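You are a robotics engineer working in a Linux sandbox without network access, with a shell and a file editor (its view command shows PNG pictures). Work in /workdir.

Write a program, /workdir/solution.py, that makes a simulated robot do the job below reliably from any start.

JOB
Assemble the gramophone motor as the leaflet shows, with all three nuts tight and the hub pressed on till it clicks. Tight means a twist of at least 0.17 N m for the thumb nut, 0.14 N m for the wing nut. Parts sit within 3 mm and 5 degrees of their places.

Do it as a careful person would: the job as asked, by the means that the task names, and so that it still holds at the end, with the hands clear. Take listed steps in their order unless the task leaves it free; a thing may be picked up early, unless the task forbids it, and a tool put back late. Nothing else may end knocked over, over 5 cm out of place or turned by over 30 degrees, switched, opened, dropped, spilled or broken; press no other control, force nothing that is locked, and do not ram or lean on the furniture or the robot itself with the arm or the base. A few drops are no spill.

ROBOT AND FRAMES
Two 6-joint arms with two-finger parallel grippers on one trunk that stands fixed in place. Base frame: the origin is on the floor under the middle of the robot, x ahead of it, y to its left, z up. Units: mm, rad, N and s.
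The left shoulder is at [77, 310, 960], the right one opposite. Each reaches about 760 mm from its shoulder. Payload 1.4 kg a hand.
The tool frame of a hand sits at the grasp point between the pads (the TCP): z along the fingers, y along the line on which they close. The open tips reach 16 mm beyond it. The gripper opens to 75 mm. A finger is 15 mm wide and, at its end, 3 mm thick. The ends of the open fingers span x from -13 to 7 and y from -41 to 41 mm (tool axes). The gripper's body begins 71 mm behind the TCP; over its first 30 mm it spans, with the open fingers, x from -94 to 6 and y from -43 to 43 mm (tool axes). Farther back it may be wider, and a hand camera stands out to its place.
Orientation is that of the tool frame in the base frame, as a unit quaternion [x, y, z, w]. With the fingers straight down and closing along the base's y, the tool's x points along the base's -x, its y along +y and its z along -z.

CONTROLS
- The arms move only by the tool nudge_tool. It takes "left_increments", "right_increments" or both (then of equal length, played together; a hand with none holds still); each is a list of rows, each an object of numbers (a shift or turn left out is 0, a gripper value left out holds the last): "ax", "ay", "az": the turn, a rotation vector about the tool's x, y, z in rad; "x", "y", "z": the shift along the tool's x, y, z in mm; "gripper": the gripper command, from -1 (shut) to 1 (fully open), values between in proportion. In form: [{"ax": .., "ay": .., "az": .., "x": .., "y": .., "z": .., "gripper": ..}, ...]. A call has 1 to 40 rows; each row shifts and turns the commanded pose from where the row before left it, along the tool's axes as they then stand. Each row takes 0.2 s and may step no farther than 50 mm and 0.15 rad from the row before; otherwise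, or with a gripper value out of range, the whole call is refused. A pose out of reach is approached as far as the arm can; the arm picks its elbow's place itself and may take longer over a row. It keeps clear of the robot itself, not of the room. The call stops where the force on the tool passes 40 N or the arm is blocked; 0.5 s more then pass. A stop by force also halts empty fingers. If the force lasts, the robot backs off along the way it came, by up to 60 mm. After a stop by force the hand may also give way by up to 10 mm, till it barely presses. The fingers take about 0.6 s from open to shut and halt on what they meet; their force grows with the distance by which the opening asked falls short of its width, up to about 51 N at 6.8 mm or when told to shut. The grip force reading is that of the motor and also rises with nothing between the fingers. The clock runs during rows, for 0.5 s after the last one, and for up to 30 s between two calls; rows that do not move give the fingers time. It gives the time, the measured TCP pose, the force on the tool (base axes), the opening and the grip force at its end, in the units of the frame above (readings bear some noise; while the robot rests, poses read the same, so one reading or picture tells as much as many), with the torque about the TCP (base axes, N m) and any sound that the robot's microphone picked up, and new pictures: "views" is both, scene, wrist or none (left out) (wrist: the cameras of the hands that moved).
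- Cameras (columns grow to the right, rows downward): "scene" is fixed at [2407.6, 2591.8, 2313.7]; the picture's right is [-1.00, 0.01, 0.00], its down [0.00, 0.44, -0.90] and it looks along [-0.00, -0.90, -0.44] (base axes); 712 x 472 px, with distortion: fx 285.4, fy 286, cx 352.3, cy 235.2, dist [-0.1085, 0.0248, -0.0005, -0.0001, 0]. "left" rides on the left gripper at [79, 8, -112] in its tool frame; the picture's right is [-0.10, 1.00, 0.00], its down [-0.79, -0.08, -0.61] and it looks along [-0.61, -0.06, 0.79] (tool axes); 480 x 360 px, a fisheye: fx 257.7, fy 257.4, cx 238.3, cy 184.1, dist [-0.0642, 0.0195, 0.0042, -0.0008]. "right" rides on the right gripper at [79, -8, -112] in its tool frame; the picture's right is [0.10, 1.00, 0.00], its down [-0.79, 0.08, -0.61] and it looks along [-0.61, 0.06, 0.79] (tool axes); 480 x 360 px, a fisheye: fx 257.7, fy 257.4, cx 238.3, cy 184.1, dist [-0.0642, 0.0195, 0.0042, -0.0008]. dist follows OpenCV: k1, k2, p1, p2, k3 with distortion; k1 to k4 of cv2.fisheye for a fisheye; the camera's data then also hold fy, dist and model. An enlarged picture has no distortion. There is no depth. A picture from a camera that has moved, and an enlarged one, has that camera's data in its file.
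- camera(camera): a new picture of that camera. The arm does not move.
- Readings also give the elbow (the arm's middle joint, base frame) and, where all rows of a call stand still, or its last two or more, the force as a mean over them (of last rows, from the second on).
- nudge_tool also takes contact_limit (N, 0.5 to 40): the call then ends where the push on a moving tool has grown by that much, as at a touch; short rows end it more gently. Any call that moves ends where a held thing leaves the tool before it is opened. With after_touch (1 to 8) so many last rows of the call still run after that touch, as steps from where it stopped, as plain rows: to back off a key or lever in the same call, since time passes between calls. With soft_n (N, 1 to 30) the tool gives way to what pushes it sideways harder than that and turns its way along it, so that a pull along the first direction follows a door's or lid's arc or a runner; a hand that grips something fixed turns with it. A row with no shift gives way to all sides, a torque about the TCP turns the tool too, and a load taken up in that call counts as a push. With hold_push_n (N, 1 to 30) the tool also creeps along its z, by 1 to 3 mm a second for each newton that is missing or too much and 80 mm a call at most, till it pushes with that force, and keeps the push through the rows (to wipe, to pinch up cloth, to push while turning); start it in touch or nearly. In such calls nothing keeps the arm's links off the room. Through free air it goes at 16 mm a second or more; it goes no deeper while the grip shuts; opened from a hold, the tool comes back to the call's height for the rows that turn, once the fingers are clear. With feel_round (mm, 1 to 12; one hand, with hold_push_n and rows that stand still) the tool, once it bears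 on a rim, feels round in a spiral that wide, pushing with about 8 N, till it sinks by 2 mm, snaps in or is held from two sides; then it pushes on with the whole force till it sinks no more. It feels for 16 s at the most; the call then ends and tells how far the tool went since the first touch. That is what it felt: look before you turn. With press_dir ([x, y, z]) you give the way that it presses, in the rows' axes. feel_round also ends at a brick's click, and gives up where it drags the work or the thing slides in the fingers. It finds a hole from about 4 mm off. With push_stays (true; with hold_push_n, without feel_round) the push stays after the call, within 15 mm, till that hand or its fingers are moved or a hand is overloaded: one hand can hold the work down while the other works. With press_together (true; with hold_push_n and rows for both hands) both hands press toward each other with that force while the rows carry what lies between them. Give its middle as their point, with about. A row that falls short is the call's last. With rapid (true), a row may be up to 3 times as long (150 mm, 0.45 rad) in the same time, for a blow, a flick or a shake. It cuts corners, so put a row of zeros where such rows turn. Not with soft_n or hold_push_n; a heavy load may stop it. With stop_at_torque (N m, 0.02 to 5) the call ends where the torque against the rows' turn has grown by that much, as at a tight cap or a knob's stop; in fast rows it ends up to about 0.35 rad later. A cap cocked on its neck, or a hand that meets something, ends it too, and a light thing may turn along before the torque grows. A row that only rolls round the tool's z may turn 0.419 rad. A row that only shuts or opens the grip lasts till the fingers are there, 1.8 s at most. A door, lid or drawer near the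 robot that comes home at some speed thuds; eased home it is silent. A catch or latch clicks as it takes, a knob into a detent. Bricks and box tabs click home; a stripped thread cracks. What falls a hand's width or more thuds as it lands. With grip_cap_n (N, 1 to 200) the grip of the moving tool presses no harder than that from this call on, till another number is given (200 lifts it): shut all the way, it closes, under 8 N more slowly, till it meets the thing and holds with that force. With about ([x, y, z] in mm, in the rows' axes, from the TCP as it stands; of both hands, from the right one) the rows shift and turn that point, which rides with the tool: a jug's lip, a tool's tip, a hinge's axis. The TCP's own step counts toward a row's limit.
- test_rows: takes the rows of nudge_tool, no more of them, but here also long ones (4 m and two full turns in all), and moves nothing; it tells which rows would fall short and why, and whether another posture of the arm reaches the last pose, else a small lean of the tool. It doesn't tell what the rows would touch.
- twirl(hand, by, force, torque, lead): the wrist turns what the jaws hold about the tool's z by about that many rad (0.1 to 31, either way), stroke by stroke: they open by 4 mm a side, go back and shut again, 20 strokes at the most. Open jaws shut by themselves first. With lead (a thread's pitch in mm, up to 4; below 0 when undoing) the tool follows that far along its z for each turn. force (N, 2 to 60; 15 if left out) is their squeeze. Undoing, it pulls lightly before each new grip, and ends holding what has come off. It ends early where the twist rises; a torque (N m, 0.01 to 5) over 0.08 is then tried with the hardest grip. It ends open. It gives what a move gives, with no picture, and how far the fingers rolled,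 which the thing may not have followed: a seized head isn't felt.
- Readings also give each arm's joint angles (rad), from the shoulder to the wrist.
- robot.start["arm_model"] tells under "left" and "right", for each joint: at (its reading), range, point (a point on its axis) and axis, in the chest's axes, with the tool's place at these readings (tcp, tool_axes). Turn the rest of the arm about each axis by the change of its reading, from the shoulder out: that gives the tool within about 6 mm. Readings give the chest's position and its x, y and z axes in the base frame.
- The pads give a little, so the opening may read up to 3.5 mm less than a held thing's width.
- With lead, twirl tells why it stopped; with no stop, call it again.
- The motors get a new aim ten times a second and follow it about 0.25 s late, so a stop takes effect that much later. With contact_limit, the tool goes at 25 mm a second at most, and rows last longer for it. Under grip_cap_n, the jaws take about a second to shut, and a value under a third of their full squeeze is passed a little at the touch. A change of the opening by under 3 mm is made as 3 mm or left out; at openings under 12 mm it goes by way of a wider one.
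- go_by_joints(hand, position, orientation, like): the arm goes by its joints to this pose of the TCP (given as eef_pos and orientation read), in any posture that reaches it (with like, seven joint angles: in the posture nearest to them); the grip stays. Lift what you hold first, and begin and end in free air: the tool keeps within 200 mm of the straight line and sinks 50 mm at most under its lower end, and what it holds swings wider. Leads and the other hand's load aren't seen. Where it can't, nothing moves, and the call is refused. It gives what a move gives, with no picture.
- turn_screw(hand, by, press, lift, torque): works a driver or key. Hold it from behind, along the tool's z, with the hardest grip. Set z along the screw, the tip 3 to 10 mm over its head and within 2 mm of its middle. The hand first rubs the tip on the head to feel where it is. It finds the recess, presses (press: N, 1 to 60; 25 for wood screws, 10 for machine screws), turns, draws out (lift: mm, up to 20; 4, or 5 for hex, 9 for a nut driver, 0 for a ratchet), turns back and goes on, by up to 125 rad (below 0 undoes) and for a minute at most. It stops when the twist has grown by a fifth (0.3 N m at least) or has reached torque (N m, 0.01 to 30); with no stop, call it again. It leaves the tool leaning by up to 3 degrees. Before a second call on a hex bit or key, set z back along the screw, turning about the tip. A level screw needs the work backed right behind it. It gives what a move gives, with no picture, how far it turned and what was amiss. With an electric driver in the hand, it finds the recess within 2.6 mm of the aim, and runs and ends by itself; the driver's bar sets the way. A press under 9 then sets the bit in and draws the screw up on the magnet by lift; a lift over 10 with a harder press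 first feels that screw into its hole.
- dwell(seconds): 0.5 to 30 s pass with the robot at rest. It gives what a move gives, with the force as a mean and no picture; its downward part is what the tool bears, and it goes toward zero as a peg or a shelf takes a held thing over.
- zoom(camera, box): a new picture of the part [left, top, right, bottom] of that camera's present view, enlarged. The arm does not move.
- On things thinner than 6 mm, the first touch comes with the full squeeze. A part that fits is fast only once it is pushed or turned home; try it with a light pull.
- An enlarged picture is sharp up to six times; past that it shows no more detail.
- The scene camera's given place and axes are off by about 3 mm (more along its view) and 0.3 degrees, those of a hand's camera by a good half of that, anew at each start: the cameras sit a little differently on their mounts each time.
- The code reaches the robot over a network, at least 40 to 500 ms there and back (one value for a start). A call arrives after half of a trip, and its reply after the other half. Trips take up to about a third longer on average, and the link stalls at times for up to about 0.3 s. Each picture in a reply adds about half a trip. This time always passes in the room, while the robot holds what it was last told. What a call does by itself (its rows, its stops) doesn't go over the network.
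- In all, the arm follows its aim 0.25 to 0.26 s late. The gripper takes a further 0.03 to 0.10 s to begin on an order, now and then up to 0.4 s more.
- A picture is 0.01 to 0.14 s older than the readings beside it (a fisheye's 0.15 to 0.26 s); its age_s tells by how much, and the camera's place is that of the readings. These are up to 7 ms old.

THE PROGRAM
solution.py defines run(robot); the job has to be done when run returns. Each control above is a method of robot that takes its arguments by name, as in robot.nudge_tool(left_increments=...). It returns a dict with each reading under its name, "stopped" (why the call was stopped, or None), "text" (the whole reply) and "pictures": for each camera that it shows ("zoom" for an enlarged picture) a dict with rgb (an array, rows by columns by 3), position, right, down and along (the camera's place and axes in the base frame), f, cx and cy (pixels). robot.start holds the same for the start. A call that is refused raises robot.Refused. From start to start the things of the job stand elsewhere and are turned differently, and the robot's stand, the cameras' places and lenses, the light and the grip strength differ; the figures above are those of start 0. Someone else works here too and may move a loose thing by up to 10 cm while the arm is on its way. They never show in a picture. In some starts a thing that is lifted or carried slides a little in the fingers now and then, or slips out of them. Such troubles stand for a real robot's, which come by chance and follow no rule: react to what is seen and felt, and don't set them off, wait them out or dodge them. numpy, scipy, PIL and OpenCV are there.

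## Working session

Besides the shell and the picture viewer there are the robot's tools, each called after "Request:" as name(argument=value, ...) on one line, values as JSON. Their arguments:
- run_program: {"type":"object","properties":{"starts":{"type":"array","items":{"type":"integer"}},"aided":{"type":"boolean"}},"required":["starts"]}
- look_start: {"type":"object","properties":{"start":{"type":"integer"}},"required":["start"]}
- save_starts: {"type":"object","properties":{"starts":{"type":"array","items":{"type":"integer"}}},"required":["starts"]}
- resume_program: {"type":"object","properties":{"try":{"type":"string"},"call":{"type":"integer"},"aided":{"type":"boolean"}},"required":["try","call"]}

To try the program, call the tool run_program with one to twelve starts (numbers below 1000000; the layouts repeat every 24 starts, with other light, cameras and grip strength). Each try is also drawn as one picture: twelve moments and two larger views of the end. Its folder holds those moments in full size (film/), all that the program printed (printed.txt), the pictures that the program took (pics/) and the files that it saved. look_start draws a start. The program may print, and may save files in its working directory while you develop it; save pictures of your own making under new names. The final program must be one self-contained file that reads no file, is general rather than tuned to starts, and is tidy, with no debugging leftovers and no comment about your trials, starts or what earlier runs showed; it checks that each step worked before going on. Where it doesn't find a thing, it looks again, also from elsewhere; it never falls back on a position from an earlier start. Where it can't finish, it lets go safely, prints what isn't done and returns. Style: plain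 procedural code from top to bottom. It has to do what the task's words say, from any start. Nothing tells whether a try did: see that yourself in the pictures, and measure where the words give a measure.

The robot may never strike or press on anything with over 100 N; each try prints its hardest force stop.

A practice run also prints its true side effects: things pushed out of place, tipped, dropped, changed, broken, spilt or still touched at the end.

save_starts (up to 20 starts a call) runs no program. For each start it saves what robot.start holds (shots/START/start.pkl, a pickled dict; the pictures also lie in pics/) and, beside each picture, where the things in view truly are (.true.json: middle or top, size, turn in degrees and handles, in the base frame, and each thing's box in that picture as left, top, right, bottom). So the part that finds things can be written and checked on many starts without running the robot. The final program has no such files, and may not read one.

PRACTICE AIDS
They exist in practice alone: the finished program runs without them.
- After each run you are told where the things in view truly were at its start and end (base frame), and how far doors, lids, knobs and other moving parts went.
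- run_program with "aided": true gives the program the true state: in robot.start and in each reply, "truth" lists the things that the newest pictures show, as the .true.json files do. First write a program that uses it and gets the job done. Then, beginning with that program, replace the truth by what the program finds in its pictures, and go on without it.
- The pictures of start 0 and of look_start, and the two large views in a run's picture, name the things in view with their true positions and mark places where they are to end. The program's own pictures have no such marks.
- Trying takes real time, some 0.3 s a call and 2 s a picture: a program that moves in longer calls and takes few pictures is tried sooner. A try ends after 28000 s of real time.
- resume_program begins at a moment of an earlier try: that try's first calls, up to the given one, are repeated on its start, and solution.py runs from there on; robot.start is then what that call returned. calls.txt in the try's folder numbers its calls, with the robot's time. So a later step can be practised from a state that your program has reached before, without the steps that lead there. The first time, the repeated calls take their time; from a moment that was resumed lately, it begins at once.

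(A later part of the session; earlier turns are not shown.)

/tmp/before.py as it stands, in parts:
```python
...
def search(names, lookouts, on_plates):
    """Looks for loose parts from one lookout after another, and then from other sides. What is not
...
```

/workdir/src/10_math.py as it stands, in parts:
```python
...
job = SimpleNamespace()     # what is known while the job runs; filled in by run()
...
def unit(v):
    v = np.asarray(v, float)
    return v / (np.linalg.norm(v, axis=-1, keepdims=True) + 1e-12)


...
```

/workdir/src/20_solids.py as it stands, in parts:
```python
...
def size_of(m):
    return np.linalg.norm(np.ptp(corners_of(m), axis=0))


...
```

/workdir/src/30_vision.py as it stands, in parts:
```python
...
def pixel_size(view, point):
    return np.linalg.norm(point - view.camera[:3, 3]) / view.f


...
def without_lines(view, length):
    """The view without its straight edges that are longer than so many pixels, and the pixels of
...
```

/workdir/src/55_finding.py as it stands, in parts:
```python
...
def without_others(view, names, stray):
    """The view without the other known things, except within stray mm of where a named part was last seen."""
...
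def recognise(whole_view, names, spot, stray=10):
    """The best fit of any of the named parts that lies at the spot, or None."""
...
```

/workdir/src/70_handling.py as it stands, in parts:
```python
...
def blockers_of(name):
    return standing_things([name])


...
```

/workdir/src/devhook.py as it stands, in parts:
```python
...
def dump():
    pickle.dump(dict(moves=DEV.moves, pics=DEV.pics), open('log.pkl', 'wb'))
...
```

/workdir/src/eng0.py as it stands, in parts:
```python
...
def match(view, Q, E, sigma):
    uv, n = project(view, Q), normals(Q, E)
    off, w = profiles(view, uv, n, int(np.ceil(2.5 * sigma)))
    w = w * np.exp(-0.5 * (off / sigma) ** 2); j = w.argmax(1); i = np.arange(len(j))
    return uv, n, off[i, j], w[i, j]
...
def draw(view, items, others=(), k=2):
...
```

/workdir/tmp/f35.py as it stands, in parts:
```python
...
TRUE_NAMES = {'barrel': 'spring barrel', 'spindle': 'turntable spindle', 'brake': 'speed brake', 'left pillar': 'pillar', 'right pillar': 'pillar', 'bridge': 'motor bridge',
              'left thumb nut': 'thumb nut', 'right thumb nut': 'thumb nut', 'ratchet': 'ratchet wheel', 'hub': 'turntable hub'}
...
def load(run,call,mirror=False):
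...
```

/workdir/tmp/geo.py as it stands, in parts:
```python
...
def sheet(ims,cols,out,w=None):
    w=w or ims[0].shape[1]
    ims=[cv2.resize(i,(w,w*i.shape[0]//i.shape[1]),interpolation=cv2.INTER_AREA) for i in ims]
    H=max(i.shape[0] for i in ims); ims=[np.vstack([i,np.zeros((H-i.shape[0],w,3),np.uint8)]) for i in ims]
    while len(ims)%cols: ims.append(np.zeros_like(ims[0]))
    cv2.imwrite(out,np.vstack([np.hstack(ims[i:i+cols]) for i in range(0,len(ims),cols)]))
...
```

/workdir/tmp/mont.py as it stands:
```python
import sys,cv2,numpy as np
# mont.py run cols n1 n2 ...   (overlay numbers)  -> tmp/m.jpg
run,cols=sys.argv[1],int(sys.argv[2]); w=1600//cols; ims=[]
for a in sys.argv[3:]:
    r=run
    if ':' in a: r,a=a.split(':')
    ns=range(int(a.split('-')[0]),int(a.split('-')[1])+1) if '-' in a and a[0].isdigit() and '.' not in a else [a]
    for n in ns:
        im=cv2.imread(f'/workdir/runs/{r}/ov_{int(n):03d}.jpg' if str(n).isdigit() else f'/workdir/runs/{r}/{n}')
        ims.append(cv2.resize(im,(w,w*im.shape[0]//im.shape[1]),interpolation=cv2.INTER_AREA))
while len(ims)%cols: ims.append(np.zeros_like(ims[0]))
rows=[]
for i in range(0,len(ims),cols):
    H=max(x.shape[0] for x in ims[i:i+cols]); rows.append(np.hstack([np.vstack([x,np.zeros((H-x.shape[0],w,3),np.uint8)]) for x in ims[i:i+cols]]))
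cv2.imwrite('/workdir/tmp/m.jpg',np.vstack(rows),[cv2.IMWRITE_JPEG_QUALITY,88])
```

```bash
cd /workdir && python3 tmp/mont.py 055_start196 3 68 69 73 055_start194:160 055_start194:176 055_start193:162 2>&1 | tail -2; cat src/60_grips.py
```

```text
# ---------------------------------------------------------------- the parts, and how they can be held

ANY_TURN = [spin(angle) for angle in np.arange(24) * np.pi / 12]
LEAN_STEP, LEAN_STEPS = 5 * DEG, 72
FIRM, LIGHT = 200, 5        # caps on the squeeze, N


def part(m, weight, seat, rise, grips, likes=ANY_TURN, thread=0.0, tight=0.0):
    """seat is where it belongs and rise how far above that it meets its post. likes are the motions that
    leave it the same. A nut slides down till thread mm over its seat, and is tightened to tight N m."""
    longest = np.ptp(corners_of(m), axis=0)[2 if len(likes) > 1 else 1:].max()
    centre = np.average([lump.mean(0) for lump in m.lumps], 0, [ConvexHull(lump).volume for lump in m.lumps])
    planes = ConvexHull(corners_of(m) - centre).equations
    return SimpleNamespace(solid=m, pose=None, fixed=False, weight=weight, seat=seat, rise=rise, grips=grips,
                           likes=likes, thread=thread, tight=tight, longest=longest, centre=centre, failures=[],
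                           faces=planes[:, :3] / -planes[:, 3:])


def is_round(thing):
    return len(thing.likes) > 2


def round_grip(level, width, bite, cost=0.0):
    """bite is how far the tips reach past the grip's centre."""
    return [SimpleNamespace(centre=(0, 0, level), turn=np.eye(3), width=width, bite=bite, cost=cost, squeeze=FIRM)]


def flat_grip(centres, closing, width, bite, cost=0.0, squeeze=FIRM):
    """closing is the part's direction along which the fingers close. A light grip can slide a part, but not lift it."""
    return [SimpleNamespace(centre=centre, turn=turn_onto((0, 1, 0), way * np.array(closing)), width=width, bite=bite,
                            cost=cost, squeeze=squeeze) for centre in centres for way in (1, -1)]


def pinches(centre, length):
    """Light grips on the ends of a part that lies along x; they may be askew, and off its middle."""
    grips, skews = [], ((-0.1, 0), (0.16, 0), (0.5, 0), (-0.5, 0), (0, 0.5), (0, -0.5))
    for skew, y, z in product(skews, (-4.5, 0, 4.5), (-6, 0, 6)):
        R = turn_onto((1, 0, 0), (1, *skew))
        cost = (abs(y) + abs(z)) / 5 + 10 * (1 - R[0, 0])
        grips += flat_grip([centre + R @ (0, y, z)], R[:, 0], length, 4, cost, LIGHT)
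    return grips


def make_parts():
    """The parts in the leaflet's order."""
    pillar, nut, one_way = round_grip(46, 16, 14), round_grip(9, 23.4, 6), [np.eye(4)]
    either_end = ANY_TURN + [pose(rot([np.pi, 0, 0]), (0, 0, 62)) @ T for T in ANY_TURN]
    return {
        'barrel': part(make_barrel(), 3.6, shift(0, ARBOR, WASHER_TOP), 87,
                       round_grip(24, 58, 8) + round_grip(2, 72, 6, 3)),
        'spindle': part(make_spindle(), 0.5, shift(0, BUSH, PLATE_TOP), 20,
                        round_grip(74, 6.9, 14) + round_grip(42, 17, 5, 1.5)),
        'second wheel': part(make_second_wheel(), 1.4, shift(0, WHEEL_POST, WASHER_TOP), 67,
                             round_grip(50, 17.7, 6) + round_grip(18, 12.6, 6, 1.5) + round_grip(38, 55, 6, 2)),
        'governor': part(make_governor(), 0.75, shift(0, GOVERNOR_POST, WASHER_TOP), 67,
                         round_grip(54, 32, 9) + round_grip(8, 10, 5, 1.5)),
        'brake': part(make_brake(), 0.5, shift(BRAKE_X, np.mean(BRAKE_PINS), PLATE_TOP), 9,
                      flat_grip([(-2, 0, 47)], (0, 1, 0), 13.6, 11)
                      + flat_grip([(0.5, 0, 32)], (1, 0, 0), 12.6, 6, 1.5)
                      + flat_grip([(0.5, 0, 24)], (0, 1, 0), 13.6, 6, 2)
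                      + flat_grip([(0, 0, 5)], (0, 1, 0), 37.7, 6, 2.5), one_way),
        'left pillar': part(make_pillar(), 0.75, shift(0, STUD, PLATE_TOP), 87, pillar, either_end),
        'right pillar': part(make_pillar(), 0.75, shift(0, -STUD, PLATE_TOP), 87, pillar, either_end),
        'bridge': part(make_bridge(), 2.0, shift(0, 0, BRIDGE_LEVEL), 28,
                       flat_grip([(0, 0, 4)], (1, 0, 0), 40, 7)
                       + flat_grip([(0, -20, 4), (0, 20, 4)], (1, 0, 0), 40, 7, 3), one_way),
        'left thumb nut': part(make_thumb_nut(), 0.3, shift(0, STUD, BRIDGE_TOP), 17, nut, thread=6, tight=0.3),
        'right thumb nut': part(make_thumb_nut(), 0.3, shift(0, -STUD, BRIDGE_TOP), 17, nut, thread=6, tight=0.3),
        'pawl': part(make_pawl(), 0.1, shift(*PAWL_PIN, BRIDGE_TOP) @ spin(167 * DEG), 11,
                     flat_grip([(1, 0, 6)], (0, 1, 0), 10.9, 4)
                     + flat_grip([(7.6, -0.7, 5)], (1, -0.1, 0), 26.2, 4, 1)
                     + flat_grip([(14, 0.5, 6)], (0, 1, 0), 7, 4, 2.5)
                     + flat_grip([(1, 0, 5), (13, 0.5, 5)], UP, 10, 3, 2)
                     + pinches((7.5, -0.3, 5), 26), one_way),
        'ratchet': part(make_ratchet(), 0.4, shift(0, ARBOR, BRIDGE_TOP), 19, round_grip(5, 37.5, 4)),
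        'wing nut': part(make_wing_nut(), 0.2, shift(0, ARBOR, BRIDGE_TOP + 8), 11,
                         flat_grip([(0, 0, 14)], (0, 1, 0), 41.8, 7)
                         + flat_grip([(5.5, 0, 5.75)], UP, 11.5, 3, 2)
                         + flat_grip([(0, 0, 14)], (0.14, 1, 0), 41.8, 7, 0.1)
                         + flat_grip([(0, 0, 14)], (-0.14, 1, 0), 41.8, 7, 0.1),
                         [spin(0), spin(np.pi)], thread=7.5, tight=0.25),
        'hub': part(make_hub(), 0.8, shift(0, BUSH, 94), 12, round_grip(17, 48, 7) + round_grip(5, 21.6, 4, 1.5)),
    }


def make_stands():
    """What else stands on the bench: in which region, which hand looks for it from where, and what is on it."""
    def stand(m, region, hand, lookout, load):
        return SimpleNamespace(solid=m, pose=None, fixed=False, region=region, hand=hand, lookout=lookout, load=load)

    return {'bridge rest': stand(make_bridge_rest(), (0, 270, BOARD_TOP), 'left', (10, 270, 290),
                                 {'bridge': shift(0, 0, 10)}),
            'leaflet': stand(make_leaflet(), (220, 0, TABLE_TOP), 'left', (400, 60, 450), {}),
            'peg board': stand(make_peg_board(), (50, -270, BOARD_TOP), 'right', (65, -260, 290),
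                               {name: shift(x, y, 8) for name, (x, y) in PEGS.items()})}


def settled(thing, side):
    """The side on which a part comes to rest when it is let go with the given side down."""
    for _ in range(12):
        side = unit(thing.faces[(thing.faces @ side).argmax()])
    return side


def same_side(thing, a, b):
    if is_round(thing):
        return any(abs(angle_between(T[:3, :3] @ a, UP) - angle_between(b, UP)) < 0.1 for T in thing.likes[::24])
    return any(angle_between(T[:3, :3] @ a, b) < 0.35 for T in thing.likes)


@lru_cache(maxsize=None)
def rests(name):
    """The sides on which a part lies firmly, each with the slant, in steps, from which it falls back onto it."""
    thing, found = job.things[name], []
    for face in thing.faces[np.argsort(-np.linalg.norm(thing.faces, axis=1))]:
        side = settled(thing, face)
        if not any(same_side(thing, side, other) for other, _ in found):
            around = spokes(np.arange(8) * np.pi / 4) @ turn_onto(UP, side).T
            firm = [all(same_side(thing, settled(thing, rot(tilt * axis) @ side), side) for axis in around)
                    for tilt in (np.arange(7) + 1.5) * LEAN_STEP]
            found.append((side, (firm + [False]).index(False) - 1))
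    return [(side, slant) for side, slant in found if slant >= 0]


def grip_pose(grip, lean, bite):
    """The tool's pose in the part's frame; lean counts in steps."""
    return pose(grip.turn @ downward(0, lean * LEAN_STEP), grip.centre) @ shift(0, 0, bite - TIP)


def touches(m, points, margin):
    x, y, radius, z0, z1 = m.rods.T
    inside = ((np.hypot(points[:, :1] - x, points[:, 1:2] - y) < radius + margin)
              & (points[:, 2:] > z0 - margin) & (points[:, 2:] < z1 + margin)).any()
    return inside or any(((points @ planes[:, :3].T + planes[:, 3]) < margin).all(1).any() for planes in m.hulls)


@lru_cache(maxsize=None)
def own_grips(name, squeeze):
    """The (grip, lean) in which the hand keeps clear of the part itself, with the tool's pose."""
    thing = job.things[name]
    every = [(number, lean, grip_pose(grip, lean, grip.bite)) for number, grip in enumerate(thing.grips)
             for lean in range(LEAN_STEPS) if grip.squeeze == squeeze]
    return [(number, lean, G) for number, lean, G in every
            if not touches(thing.solid, apply(G, hand_points(thing.grips[number].width + 3)), 0.5)]


def reliefs(name):
    """The relief of all but one part: with a narrow margin, and with a comfortable one."""
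    return [relief(standing_things([name]), margin) for margin in (2, 7)]


def headroom(T, points, heights):
    """How high the hand is over the things; only its tips may come close."""
    return clearance(heights, apply(T, points) - np.outer(np.clip((TIP - 4 - points[:, 2]) / 4, 0, 4), UP))


def strain(hand, T, rise, weight):
    """How awkward it is for the arm to carry a weight up and down from a pose; infinite if it cannot."""
    low = joints_for(hand, T)
    if room_in_joints(low) < 0.03:
        return np.inf
    high = joints_for(hand, shift(0, 0, rise) @ T)
    room = min(room_in_joints(low), room_in_joints(high), JOINT_HIGH[3] - high[3] - 0.02 * weight)
    if room < 0.03:
        return np.inf
    return 0.08 / room + 0.15 * low[5] ** 2 + 0.5 * (low[4] - np.pi / 2) ** 2


def risk_of(thing, tool, room_lacking):
    """The cost of a grip that is cramped or like one that has failed. Where grips have failed, room counts for more."""
    offsets = [untwist(inv(failed) @ tool) / [30, 30, 30, 0.4, 0.4, 0.4] for failed in thing.failures]
    care = 1 + min(2, sum(np.linalg.norm(offset[:3]) < 1 for offset in offsets))
    return care * np.clip(room_lacking / 4, 0, care) + sum(np.linalg.norm(offset) < 1 for offset in offsets)


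def ways_to_hold(name, poses, rise, slack, maps, most_slant=0.6, hands=HANDS, squeeze=FIRM):
    """For each (hand, grip, lean), the easiest way to hold the part at one of the poses, with the
    fingers slack mm wider than it and the line on which they close nearly level."""
    thing, ways, ups = job.things[name], {}, np.array([T[2, :3] for T in poses])
    for number, lean, G in own_grips(name, squeeze):
        grip = thing.grips[number]
        points = hand_points(min(grip.width + slack, FULL_GAP))
        tip_slopes, slants, steepnesses = (-ups @ G[:3, :3]).T
        for i in np.flatnonzero((steepnesses > np.cos(68 * DEG)) & (abs(slants) < most_slant)):
            costs = {hand: strain(hand, poses[i] @ G, rise, thing.weight) for hand in hands}
            if min(costs.values()) == np.inf:
                continue
            lift = max(0, 0.5 - headroom(poses[i] @ G, points, maps[0]))
            if lift > grip.bite * steepnesses[i] + 6 * abs(tip_slopes[i]) - 2.5:
                continue
            tool = shift(0, 0, lift) @ poses[i] @ G
            cost = (grip.cost + 4 * (1 - steepnesses[i]) + 8 * max(0, tip_slopes[i] - 0.65) + abs(slants[i])
                    + 0.15 * lift + risk_of(thing, tool, -headroom(tool, points, maps[1])))
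            for hand in hands:
                key, total = (hand, number, lean), cost + costs[hand]
                if total < (ways[key].cost if key in ways else np.inf) and not near_trunk(hand, tool, points):
                    ways[key] = SimpleNamespace(cost=total, pose=poses[i], up=tool[2, :3], lift=lift, rest=None)
    return ways


def best_move(name, picks, puts):
    """The cheapest grip that suits both ends, or None."""
    shared = [key for key in picks if key in puts]
    if not shared:
        return None
    hand, number, lean = key = min(shared, key=lambda key: picks[key].cost + puts[key].cost)
    pick, put, grip = picks[key], puts[key], job.things[name].grips[number]
    away = pick.lift * pick.up + max(0, put.lift - pick.lift * pick.up @ put.up) * put.up
    return SimpleNamespace(hand=hand, cost=pick.cost + put.cost, start=pick.pose, goal=put.pose, rest=put.rest,
                           grip=grip_pose(grip, lean, grip.bite) @ pose(p=away), centre=grip.centre,
                           width=grip.width, bite=grip.bite, squeeze=grip.squeeze)


def poses_like(thing, T):
    """The poses in which a part lies as at T; those of a round part include some with a level y axis."""
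    if is_round(thing):
        x, y, z = T[:3, 2]
        T = pose(rot(np.arctan2(y, x) * UP) @ rot([0, np.arctan2(np.hypot(x, y), z), 0]), T[:3, 3])
    return [T @ like for like in thing.likes]


def seat_poses(thing):
    return [thing.seat @ turn for turn in (ANY_TURN if len(thing.likes) > 1 else thing.likes)]


def lowered(m, T, level):
    """The pose, moved up or down till the solid stands on that level."""
    return shift(0, 0, level - apply(T, corners_of(m))[:, 2].min()) @ T


def free_spots(radius, heights):
    """Roomy places on the board: one between the arms, and one before the left and the right arm."""
    room = cv2.distanceTransform((abs(heights - BOARD_TOP) < 1).astype(np.uint8), cv2.DIST_L2, 5) * CELL - radius
    places = np.indices(CELLS).transpose(1, 2, 0) * CELL + CORNER
    spots = []
    for y in (0, 260, -260):
        handy = apply(job.bases['left'], (370, y, 750))[:2]
        worth = np.minimum(room, 45) - 0.25 * np.linalg.norm(places - handy, axis=2)
        spots.append(places[np.unravel_index(np.where(room > 6, worth, worth - 1000).argmax(), CELLS)])
    return spots


def stops_for(name, maps):
    """Where and how the part could be set down on the way to be gripped anew: the ways to hold it
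    there, and by how many steps it may be set down aslant."""
    thing, stops = job.things[name], []
    for (x, y), hands in zip(free_spots(size_of(thing.solid) / 3, maps[0]), (HANDS, ['left'], ['right'])):
        for side, slant in rests(name):
            T = pose(turn_onto(side, -UP))
            T = lowered(thing.solid, pose(p=-middle_of(thing.solid, T)) @ T, BOARD_TOP)
            for turn in ANY_TURN[::24 if is_round(thing) and abs(side[2]) > 0.99 else 2]:
                poses = poses_like(thing, shift(x, y, 0) @ turn @ T)
                stops.append((ways_to_hold(name, poses, 45, 12, maps, 0.2, hands), slant))
    return stops


@lru_cache(maxsize=None)
def slants_for(name, number, side, most):
    """The slants, in steps, at which a part in a grip may be let go to lie on a side, each with a cost.
    As a last resort, a very light part is stood on end to topple onto that side."""
    thing, grip = job.things[name], job.things[name].grips[number]
    found = [(slant, 2 / (most + 1) + 0.2 * abs(slant) + 2 * (slant / (most + 1)) ** 2)
             for slant in range(-most, most + 1)]
    for way in (1, -1) if thing.weight < 0.15 else ():
        for steps in range(most + 1, LEAN_STEPS // 3):
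            further = grip_pose(grip, way * (steps + 3), TIP) @ inv(grip_pose(grip, 0, TIP))
            if not same_side(thing, settled(thing, further[:3, :3] @ side), side):
                break
            found.append((way * steps, 10 + 0.3 * steps))
    return found


def with_set_downs(name, puts, stops):
    """Adds to the ways of putting the part those that set it down at a stop from which it can go on.
    There the fingertips may meet the board a little before the part does."""
    thing, more = job.things[name], dict(puts)
    for ways, most in stops:
        onward = best_move(name, ways, puts)
        for (hand, number, lean), way in ways.items() if onward else ():
            grip = thing.grips[number]
            for slant, risk in slants_for(name, number, tuple(-way.pose[2, :3].round(3)), most):
                key, cost = (hand, number, (lean + slant) % LEAN_STEPS), way.cost + onward.cost + 2 + risk
                if key not in more or cost < more[key].cost:
                    T = way.pose @ grip_pose(grip, lean, TIP) @ inv(grip_pose(grip, lean + slant, TIP))
                    more[key] = SimpleNamespace(cost=cost, pose=T, up=way.up, lift=max(0, way.lift - 3), rest=way.pose)
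    return more


def on_floor(name, T):
    """The pose, moved up or down till the part lies on what is under it."""
    return shift(0, 0, np.clip(way_to_floor(job.things[name].solid, T, UP, floors_for([name])), -15, 15)) @ T


def ways_to_drag(name, T, maps):
    """Level shifts that take a part from T over free ground to where it can be gripped, the best first."""
    thing, ways = job.things[name], []
    corners = apply(T, corners_of(thing.solid))
    for length, direction in product((15, 30, 55, 85), spokes(np.arange(8) * np.pi / 4)):
        path = corners + np.linspace(8, length, 8)[:, None, None] * direction
        if path[..., 0].min() > BENCH[0] and level_under(maps[0], path).max() < corners[:, 2].min() + 4:
            there = on_floor(name, pose(p=length * direction) @ T)
            picks = ways_to_hold(name, poses_like(thing, there), 45, 12, maps)
            ways += [(min(pick.cost for pick in picks.values()) + length / 30, length * direction)] if picks else []
    return [way for _, way in sorted(ways, key=lambda way: way[0])]


def plan_slide(name, T, maps):
    """How a light grip can slide a part from T to a better place, or None."""
    picks = ways_to_hold(name, [T], 45, 12, maps, squeeze=LIGHT)
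    moves = (best_move(name, picks, ways_to_hold(name, [pose(p=way) @ T], 45, 12, maps, squeeze=LIGHT))
             for way in (ways_to_drag(name, T, maps) if picks else ()))
    return next(filter(None, moves), None)


def plan_move(name):
    """The next move that brings the part nearer to its seat: straight there, to a stop on the way,
    or out of a place where it is hard to grip."""
    thing, maps = job.things[name], reliefs(name)
    T = thing.pose if is_raised(name) else on_floor(name, thing.pose)
    picks = ways_to_hold(name, poses_like(thing, T), 45, 12, maps)
    puts = ways_to_hold(name, seat_poses(thing), thing.rise + 14, 8, maps)
    move = best_move(name, picks, puts)
    if picks and (move is None or move.cost > 5):
        stops = stops_for(name, maps)
        for _ in range(4):
            puts = with_set_downs(name, puts, stops)
        move = best_move(name, picks, puts)
    if (move is None or len(thing.failures) > 3) and T[2, 3] < BOARD_TOP + 15:
        move = plan_slide(name, T, maps) or move
    return move


def plan_drag(name):
    """How the shut fingertips can bear on a part and draw it to a better place, or None."""
    thing, maps, points, plans = job.things[name], reliefs(name), hand_points(0.0), []
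    top, tips = apply(thing.pose, thing.centre), points[points[:, 2] == TIP]
    top[2] = level_under(relief([(thing.solid, thing.pose)], 2), top)
    leans = 0, 0.35, 0.6, 0.75, 0.85, 0.95, 1, 1.05
    for way in ways_to_drag(name, thing.pose, maps):
        for hand, turn, lean, roll in product(HANDS, np.linspace(-1.2, 1.2, 5), leans, (0, -1.2, 1.2, -1.57, 1.57)):
            R = downward(bearing(hand, top) + turn, lean) @ rot([0, 0, roll])
            lowest = tips[tips @ R[2] < (tips @ R[2]).min() + 0.5].mean(0)
            ends = [pose(R, top - R @ lowest + share * way) for share in (0, 1)]
            cost = max(strain(hand, T, 35, 0) for T in ends) + 2 * lean
            clear = (headroom(T, points, maps[0]) > 0 and not near_trunk(hand, T, points) for T in ends)
            if cost < np.inf and all(clear):
                plans.append(SimpleNamespace(cost=cost, hand=hand, tool=ends[0], way=way))
        if plans:
            break
    return min(plans, key=lambda plan: plan.cost, default=None)
```

View /workdir/tmp/m.jpg

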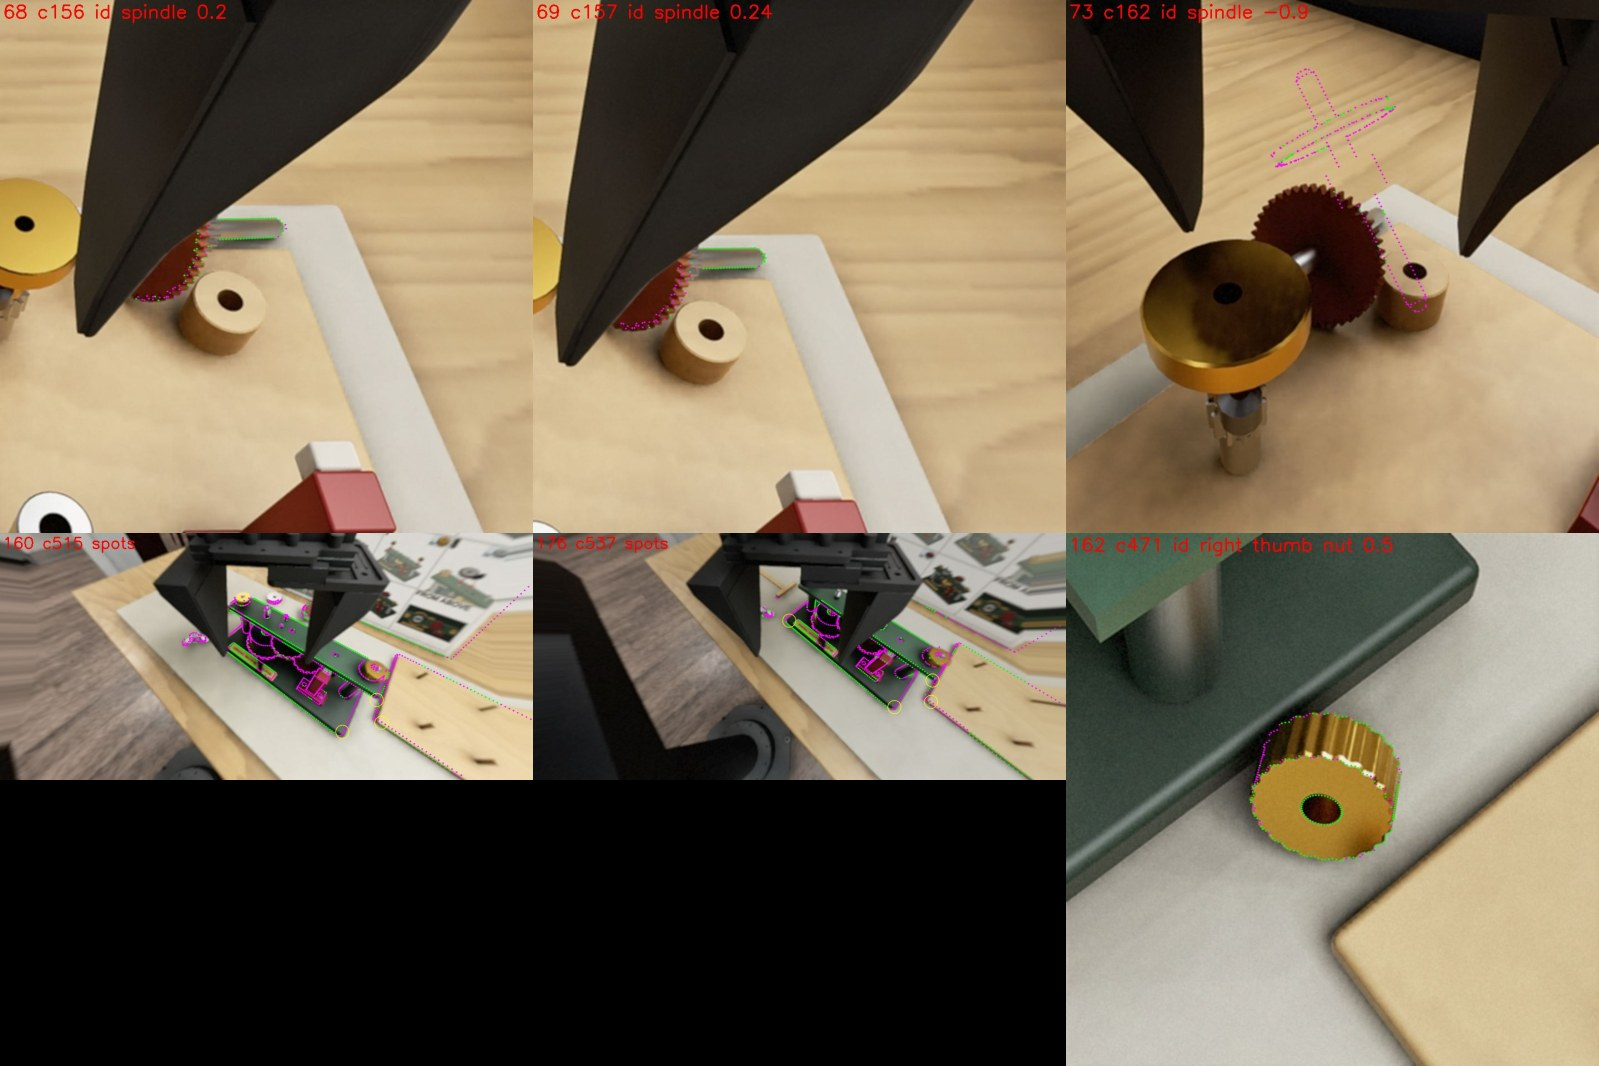

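```bash
cd /workdir && cat tmp/t54.py; echo ------; cat tmp/t56.py; echo -----; cat tmp/ed.py; sed -n 17,40p src/25_things.py; grep -n "def relief" -B2 -A32 src/*.py | cut -d- -f3- | head -70
```

```text
exec(open('/workdir/tmp/f35.py').read())
out=[]
def sectors(view,m,T,bl,k=12):
    e=outline_in_phase(view,m,T,bl)
    if not len(e): return np.zeros(k),np.zeros(k)
    px=in_picture(view,e,T)[0]; d=px-project(view,middle_of(m,T)); c=matches(view,e,T,1.3)[2]
    s=((np.arctan2(d[:,1],d[:,0])/(2*np.pi)%1)*k).astype(int)%k
    return np.bincount(s,c*e[:,CREASE],k),np.bincount(s,e[:,CREASE],k)
for run in sys.argv[2:]:
    for l in open(f'/workdir/runs/{run}/printed.txt'):
        m=re.match(r"\[(\d+) .*identify (left|right) (\d+|\[.*?\]) \[\s*([-\d. ]+)\] -> True \(([a-z ]+) merit",l)
        if not m: continue
        call,spot,name=int(m[1]),np.array(m[4].split(),float),m[5]
        v=load(run,call)
        if v.O is None: v.O=np.array([465,-35,752.]) if run.startswith('052') else None
        if v.O is None: break
        r=recognise(v,[name],spot)
        if r is None: continue
        ts=[t for t in v.truth or [] if t['name']==TRUE_NAMES.get(name,name)]
        d=min([np.linalg.norm(t['centre']-v.O-r.middle) for t in ts],default=999)
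        sol=job.things[name].solid
        v2,_=without_lines(without_others(v,[name],10),max(42,job.things[name].longest+12)/pixel_size(v,spot))
        g=np.indices(np.array(v.keep.shape[::-1])//4).reshape(2,-1).T*4
        inner=behind(v,swollen(sol,-1),r.pose,on_level(v,g,-30)); col=np.median(v.rgb[g[inner,1],g[inner,0]],0) if inner.any() else np.zeros(3)
        out.append(dict(run=run,call=call,name=name,merit=r.merit,score=r.score,d=d,sec=sectors(v2,sol,r.pose,blockers_of(name)),raw=sectors(v,sol,r.pose,blockers_of(name)),col=col,pose=r.pose,spot=spot))
        pickle.dump(out,open(f'/workdir/tmp/{sys.argv[1]}.pkl','wb'))
------
import pickle,numpy as np,glob
N={(d['run'],d['call']):d for f in glob.glob('/workdir/tmp/id?.pkl') for d in pickle.load(open(f,'rb'))}
O={(d['run'],d['call']):d for f in glob.glob('/workdir/tmp/old?.pk') for d in pickle.load(open(f,'rb'))}
for tag,S in (('old',O),('new',N)):
    print(tag,{k:[sum(1 for d in S.values() if (d['d']<28)==t and d['merit']>m) for m in (.15,.24,.42)] for k,t in (('true',1),('false',0))})
for k,o in O.items():
    n=N.get(k)
    if o['d']<28 and (n is None or n['merit']<o['merit']-0.05 or abs(n['d']-o['d'])>4) or n and n['d']>=28 and n['merit']>.24: print(k,o['name'],f"{o['merit']:.2f} d{o['d']:.0f} ->",n and f"{n['merit']:.2f} d{n['d']:.0f}")
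-----
def sub(p,a,b):
    p='/workdir/src/'+p; s=open(p).read(); assert s.count(a)==1,(p,s.count(a),a); open(p,'w').write(s.replace(a,b))
def subfn(p,name,new):
    import re
    p='/workdir/src/'+p; s=open(p).read()
    m=re.search(r'^def '+name+r'\(.*?(?=\n\n\n|\n*\Z)',s,re.S|re.M); assert m,name
    open(p,'w').write(s[:m.start()]+new.strip('\n')+s[m.end():])
def make_bed():
    m = solid()
    add_box(m, -54.6, 54.6, -119.6, 119.6, 0.4, 15.6, dark=True, crease=0)
    label = oblong(-52, -38, 0, 100, PLATE_TOP)
    for a, b in zip(label, np.roll(label, -1, 0)):
        add_line(m, a, b, UP, UP, bright=unit(np.cross(UP, b - a)))
    add_hull(m, np.vstack([label - 2 * UP, label - UP]))
    for y in (STUD, -STUD):
        add_post(m, 0, y, 3, PLATE_TOP, 103, 1.5, 2)
    for y, washer, radius, top, point, tip in ((ARBOR, 7.95, 4, 105, 1.6, 2.95), (WHEEL_POST, 6.95, 3, 85, 2, 1.2),
                                               (GOVERNOR_POST, 6.35, 2.45, 85, 2, 1)):
        add_lathe(m, [(washer, PLATE_TOP), (washer, WASHER_TOP), (0, WASHER_TOP)], 0, y)
        add_post(m, 0, y, radius, WASHER_TOP, top, point, tip)
    add_lathe(m, [(7.9, PLATE_TOP), (7.9, 36), (0, 36)], 0, BUSH)
    add_bore(m, 0, BUSH, 36, 3.6)
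    for y in BRAKE_PINS:
        add_post(m, BRAKE_X, y, 2.25, PLATE_TOP, 25.1, 1.5, 1.4)
    return m


def make_barrel():
    m = solid()
    add_gear(m, 72, spur(34.75, 37), 0, 4)
    add_lathe(m, [(29, 4), (29, 30.7), (0, 30.7)])


src/40_arm.py:231:def relief(things, margin):
    """A map of how high the things rise, widened by the margin or, if that is below zero, narrowed."""
    heights = np.full(CELLS, TABLE_TOP, np.float32)
    lumps = [apply(T, corners) for m, T in things for corners in m.lumps]
    for corners in sorted(lumps, key=lambda corners: corners[:, 2].max()):
        rim = cv2.convexHull(np.round((corners[:, 1::-1] - CORNER[::-1]) / CELL * 8).astype(np.int32))
        cv2.fillConvexPoly(heights, rim, float(corners[:, 2].max()), cv2.LINE_8, 3)
    size = 2 * int(round(abs(margin) / CELL)) + 1
    disc = cv2.getStructuringElement(cv2.MORPH_ELLIPSE, (size, size))
    return cv2.dilate(heights, disc) if margin > 0 else cv2.erode(heights, disc)


def level_under(heights, points):
    cells = cells_of(points)
    return heights[cells[..., 0], cells[..., 1]]


def clearance(heights, points):
    return (points[..., 2] - level_under(heights, points)).min(-1)


def near_trunk(hand, T, points, margin=9.0):
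    """Tells whether the robot would keep its hand from a pose, to spare its own trunk."""
    return apply(forward(hand, joints_for(hand, T)), points)[:, 0].min() < 157 + margin


# ---------------------------------------------------------------- moving

def row_between(A, B):
    step = untwist(inv(A) @ B)
    return dict(zip(('x', 'y', 'z', 'ax', 'ay', 'az'), map(float, step.round(7))))





src/60_grips.py:149:def reliefs(name):
    """The relief of all but one part: with a narrow margin, and with a comfortable one."""
    return [relief(standing_things([name]), margin) for margin in (2, 7)]


def headroom(T, points, heights):
    """How high the hand is over the things; only its tips may come close."""
    return clearance(heights, apply(T, points) - np.outer(np.clip((TIP - 4 - points[:, 2]) / 4, 0, 4), UP))


def strain(hand, T, rise, weight):
    """How awkward it is for the arm to carry a weight up and down from a pose; infinite if it cannot."""
    low = joints_for(hand, T)
    if room_in_joints(low) < 0.03:
        return np.inf
    high = joints_for(hand, shift(0, 0, rise) @ T)
    room = min(room_in_joints(low), room_in_joints(high), JOINT_HIGH[3] - high[3] - 0.02 * weight)
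    if room < 0.03:
        return np.inf
    return 0.08 / room + 0.15 * low[5] ** 2 + 0.5 * (low[4] - np.pi / 2) ** 2


def risk_of(thing, tool, room_lacking):
    """The cost of a grip that is cramped or like one that has failed. Where grips have failed, room counts for more."""
    offsets = [untwist(inv(failed) @ tool) / [30, 30, 30, 0.4, 0.4, 0.4] for failed in thing.failures]
    care = 1 + min(2, sum(np.linalg.norm(offset[:3]) < 1 for offset in offsets))
    return care * np.clip(room_lacking / 4, 0, care) + sum(np.linalg.norm(offset) < 1 for offset in offsets)


def ways_to_hold(name, poses, rise, slack, maps, most_slant=0.6, hands=HANDS, squeeze=FIRM):
    """For each (hand, grip, lean), the easiest way to hold the part at one of the poses, with the
    fingers slack mm wider than it and the line on which they close nearly level."""
```

```bash
cd /workdir && ls -d runs/04[5-9]* runs/05* | while read d; do [ -f $d/log.pkl ] && echo -n "$(basename $d):$(grep -c "identify" $d/printed.txt) "; done; echo; cat tmp/dev.py | head -20; cat > tmp/t61.py <<'E'
exec(open('/workdir/tmp/f35.py').read())
# usage: t61.py out part nparts runs...   all single-name identifies after a loss
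out=[];k=0
for run in sys.argv[4:]:
    seen={}
    for l in open(f'/workdir/runs/{run}/printed.txt'):
        m=re.match(r"\[(\d+) .*identify (left|right) \['([a-z ]+)'\] \[\s*([-\d. ]+)\] -> ",l)
        if not m or int(m[1])<75: continue
        call,spot,name=int(m[1]),np.array(m[4].split(),float),m[3]
        try: v=load(run,call)
        except Exception as e: continue
        if v.O is None: break
        ts=[t for t in v.truth or [] if t['name']==TRUE_NAMES.get(name,name)]
        eye=v.camera[:3,3]; ray=unit(spot-eye)
        off=min([np.linalg.norm(np.cross(t['centre']-v.O-eye,ray)) for t in ts],default=999)
        there=off<14+size_of(job.things[name].solid)/3
        key=(name,there); seen[key]=seen.get(key,0)+1
        if seen[key]>(8 if there else 3): continue
        k+=1
        if k%int(sys.argv[3])!=int(sys.argv[2]): continue
        job.things[name].pose=None
        r=recognise(v,[name],spot)
        d=min([np.linalg.norm(t['centre']-v.O-r.middle) for t in ts],default=999) if r else 999
        out.append(dict(run=run,call=call,name=name,there=there,merit=r.merit if r else -9,score=r.score if r else 0,d=d,pose=r and r.pose,spot=spot))
        pickle.dump(out,open(f'/workdir/tmp/{sys.argv[1]}{sys.argv[2]}.pk','wb'))
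E
cat > tmp/t62.py <<'E'
import pickle,sys,glob
S=[{(d['run'],d['call']):d for f in glob.glob(f'/workdir/tmp/{a}?.pk') for d in pickle.load(open(f,'rb'))} for a in sys.argv[1:3]]
K=[k for k in S[0] if all(k in s for s in S)]
for name in sorted({S[0][k]['name'] for k in K})+['']:
    ks=[k for k in K if name in S[0][k]['name']]
    print(f'{name:16}',sum(S[0][k]['there'] for k in ks),len(ks),*[{w:[sum(1 for k in ks if (s[k]['d']<16)==t and s[k]['merit']>m) for m in (.15,.24,.42)] for w,t in (('T',1),('F',0))} for s in S])
E
```

```text
045_start127:19 046_start127:15 047_start127:5 048_start150:34 048_start153:29 048_start154:23 048_start155:41 048_start156:35 048_start157:23 048_start158:22 048_start159:27 048_start161:31 048_start165:20 048_start166:45 048_start167:32 049_start107:23 049_start155:20 049_start167:19 049_start18:24 050_start168:27 050_start169:29 050_start170:26 050_start171:18 050_start172:27 050_start174:25 050_start175:33 050_start178:21 050_start185:30 050_start189:22 050_start190:31 050_start191:31 052_start169:203 053_start169:0 055_start181:24 055_start192:37 055_start193:64 055_start194:79 055_start195:71 055_start196:71 055_start197:86 055_start198:93 
import sys,pickle,time,json,glob
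for _f in sorted(glob.glob('/workdir/src/[1-8][0-9]_*.py')): exec(compile(open(_f).read(),_f,'exec'))
np.set_printoptions(precision=2,suppress=True,linewidth=200)
def cam_pose(p):
    u,_,vt=np.linalg.svd(np.array([p['right'],p['down'],p['along']],float).T); return pose(u@vt,p['position'])
def rpose(r,h): return pose(Rotation.from_quat(r[h+'_orientation']).as_matrix(),r[h+'_eef_pos'])
def pview(p,cam=None): return make_view(p['rgb'],p['f'],(p['cx'],p['cy']),cam_pose(p) if cam is None else cam)
def sheet(ims,cols,out,w=None):
    w=w or ims[0].shape[1]
    ims=[cv2.resize(np.ascontiguousarray(i),(w,w*i.shape[0]//i.shape[1]),interpolation=cv2.INTER_AREA) for i in ims]
    H=max(i.shape[0] for i in ims); ims=[np.vstack([i,np.zeros((H-i.shape[0],w,3),np.uint8)]) for i in ims]
    while len(ims)%cols: ims.append(np.zeros_like(ims[0]))
    cv2.imwrite(out,np.vstack([np.hstack(ims[i:i+cols]) for i in range(0,len(ims),cols)]))
def draw(view,items,k=2,text='',gamma=0.75,blockers=()):
    im=cv2.resize((255*(view.rgb[:,:,::-1]/255.)**gamma).astype(np.uint8),None,fx=k,fy=k,interpolation=cv2.INTER_CUBIC)
    for i,(m,T) in enumerate(items):
        e=outline(view,m,T,[o for j,o in enumerate(items) if j!=i]+list(blockers),spacing=4)
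        if not len(e): continue
        uv=in_picture(view,e,T)[0]; w=matches(view,e,T,1.3)[2]
        for p,ww in zip(uv,w): cv2.circle(im,tuple(np.round(((p+0.5)*k-0.5)*8).astype(int)),8,(0,255,0) if ww>0.3 else (255,0,255),-1,cv2.LINE_AA,3)
```

```bash
cd /workdir && echo $(cd runs; ls -d 048_* 050_* 055_* 052_*) > tmp/runs61.txt && export OMP_NUM_THREADS=1 && (python3 tmp/t61.py A 0 2 $(cat tmp/runs61.txt) & python3 tmp/t61.py A 1 2 $(cat tmp/runs61.txt); wait) 2>&1 | tail -3; python3 tmp/t62.py A A
```

```text
barrel           44 47 {'T': [44, 44, 18], 'F': [0, 0, 0]} {'T': [44, 44, 18], 'F': [0, 0, 0]}
brake            8 8 {'T': [8, 8, 8], 'F': [0, 0, 0]} {'T': [8, 8, 8], 'F': [0, 0, 0]}
bridge           7 10 {'T': [2, 2, 0], 'F': [4, 2, 0]} {'T': [2, 2, 0], 'F': [4, 2, 0]}
governor         3 3 {'T': [1, 1, 1], 'F': [1, 0, 0]} {'T': [1, 1, 1], 'F': [1, 0, 0]}
hub              48 54 {'T': [35, 31, 26], 'F': [1, 0, 0]} {'T': [35, 31, 26], 'F': [1, 0, 0]}
left pillar      12 18 {'T': [7, 6, 4], 'F': [3, 2, 1]} {'T': [7, 6, 4], 'F': [3, 2, 1]}
left thumb nut   46 51 {'T': [46, 46, 41], 'F': [1, 1, 1]} {'T': [46, 46, 41], 'F': [1, 1, 1]}
pawl             87 100 {'T': [87, 87, 77], 'F': [0, 0, 0]} {'T': [87, 87, 77], 'F': [0, 0, 0]}
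ratchet          52 61 {'T': [46, 45, 33], 'F': [0, 0, 0]} {'T': [46, 45, 33], 'F': [0, 0, 0]}
right thumb nut  55 72 {'T': [53, 53, 49], 'F': [2, 2, 1]} {'T': [53, 53, 49], 'F': [2, 2, 1]}
second wheel     27 34 {'T': [15, 10, 3], 'F': [0, 0, 0]} {'T': [15, 10, 3], 'F': [0, 0, 0]}
spindle          18 24 {'T': [7, 4, 1], 'F': [0, 0, 0]} {'T': [7, 4, 1], 'F': [0, 0, 0]}
wing nut         69 74 {'T': [67, 67, 60], 'F': [1, 0, 0]} {'T': [67, 67, 60], 'F': [1, 0, 0]}
                 476 556 {'T': [418, 404, 321], 'F': [13, 7, 3]} {'T': [418, 404, 321], 'F': [13, 7, 3]}
```

```bash
cd /workdir && cat > tmp/t63.py <<'E'
exec(open('/workdir/tmp/f35.py').read())
# usage: t63.py out part nparts regex : rerun the A set for names matching
A=sorted([d for f in glob.glob('/workdir/tmp/A?.pk') for d in pickle.load(open(f,'rb')) if re.search(sys.argv[4],d['name'])],key=lambda d:(d['run'],d['call']))
out=[]
for d in A[int(sys.argv[2])::int(sys.argv[3])]:
    v=load(d['run'],d['call']); name=d['name']; job.things[name].pose=None
    ts=[t for t in v.truth or [] if t['name']==TRUE_NAMES.get(name,name)]
    r=recognise(v,[name],d['spot'])
    e=min([np.linalg.norm(t['centre']-v.O-r.middle) for t in ts],default=999) if r else 999
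    out.append(dict(d,merit=r.merit if r else -9,score=r.score if r else 0,d=e,pose=r and r.pose))
pickle.dump(out,open(f'/workdir/tmp/{sys.argv[1]}{sys.argv[2]}.pk','wb'))
E
cat > tmp/r63 <<'E'
#!/bin/bash
export OMP_NUM_THREADS=1; cd /workdir
python3 tmp/t63.py $1 0 2 "$2" & python3 tmp/t63.py $1 1 2 "$2"; wait; python3 tmp/t62.py A $1
E
chmod +x tmp/r63
cat > tmp/t64.py <<'E'
exec(open('/workdir/tmp/f35.py').read())
# show misses of a set
A=sorted([d for f in glob.glob(f'/workdir/tmp/{sys.argv[1]}?.pk') for d in pickle.load(open(f,'rb')) if re.search(sys.argv[2],d['name']) and ((d['there'] and not (d['d']<16 and d['merit']>.24)) or (d['d']>=16 and d['merit']>.24))],key=lambda d:(d['run'],d['call']))
ims=[]
for d in A[:int(sys.argv[3])]:
    v=load(d['run'],d['call']); n=d['name']; job.things[n].pose=None
    v2,px=without_lines(without_others(v,[n],10),max(42,job.things[n].longest+12)/pixel_size(v,d['spot']))
    v3=SimpleNamespace(**{**vars(v2),'rgb':(v.rgb*(0.4+0.6*v2.keep[...,None])).astype(np.uint8)})
    im=draw(v3,[(job.things[n].solid,d['pose'])] if d['pose'] is not None else [],blockers=blockers_of(n))
    cv2.putText(im,f"{d['run'][-3:]} {d['call']} m{d['merit']:.2f} s{d['score']:.2f}",(10,70),0,2.2,(0,0,255),5); ims.append(im)
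print(len(A)); sheet(ims,6,'/workdir/tmp/m.jpg',266)
E
OMP_NUM_THREADS=1 python3 tmp/t64.py A "spindle|second|governor|pillar" 42
```

```text
40
```

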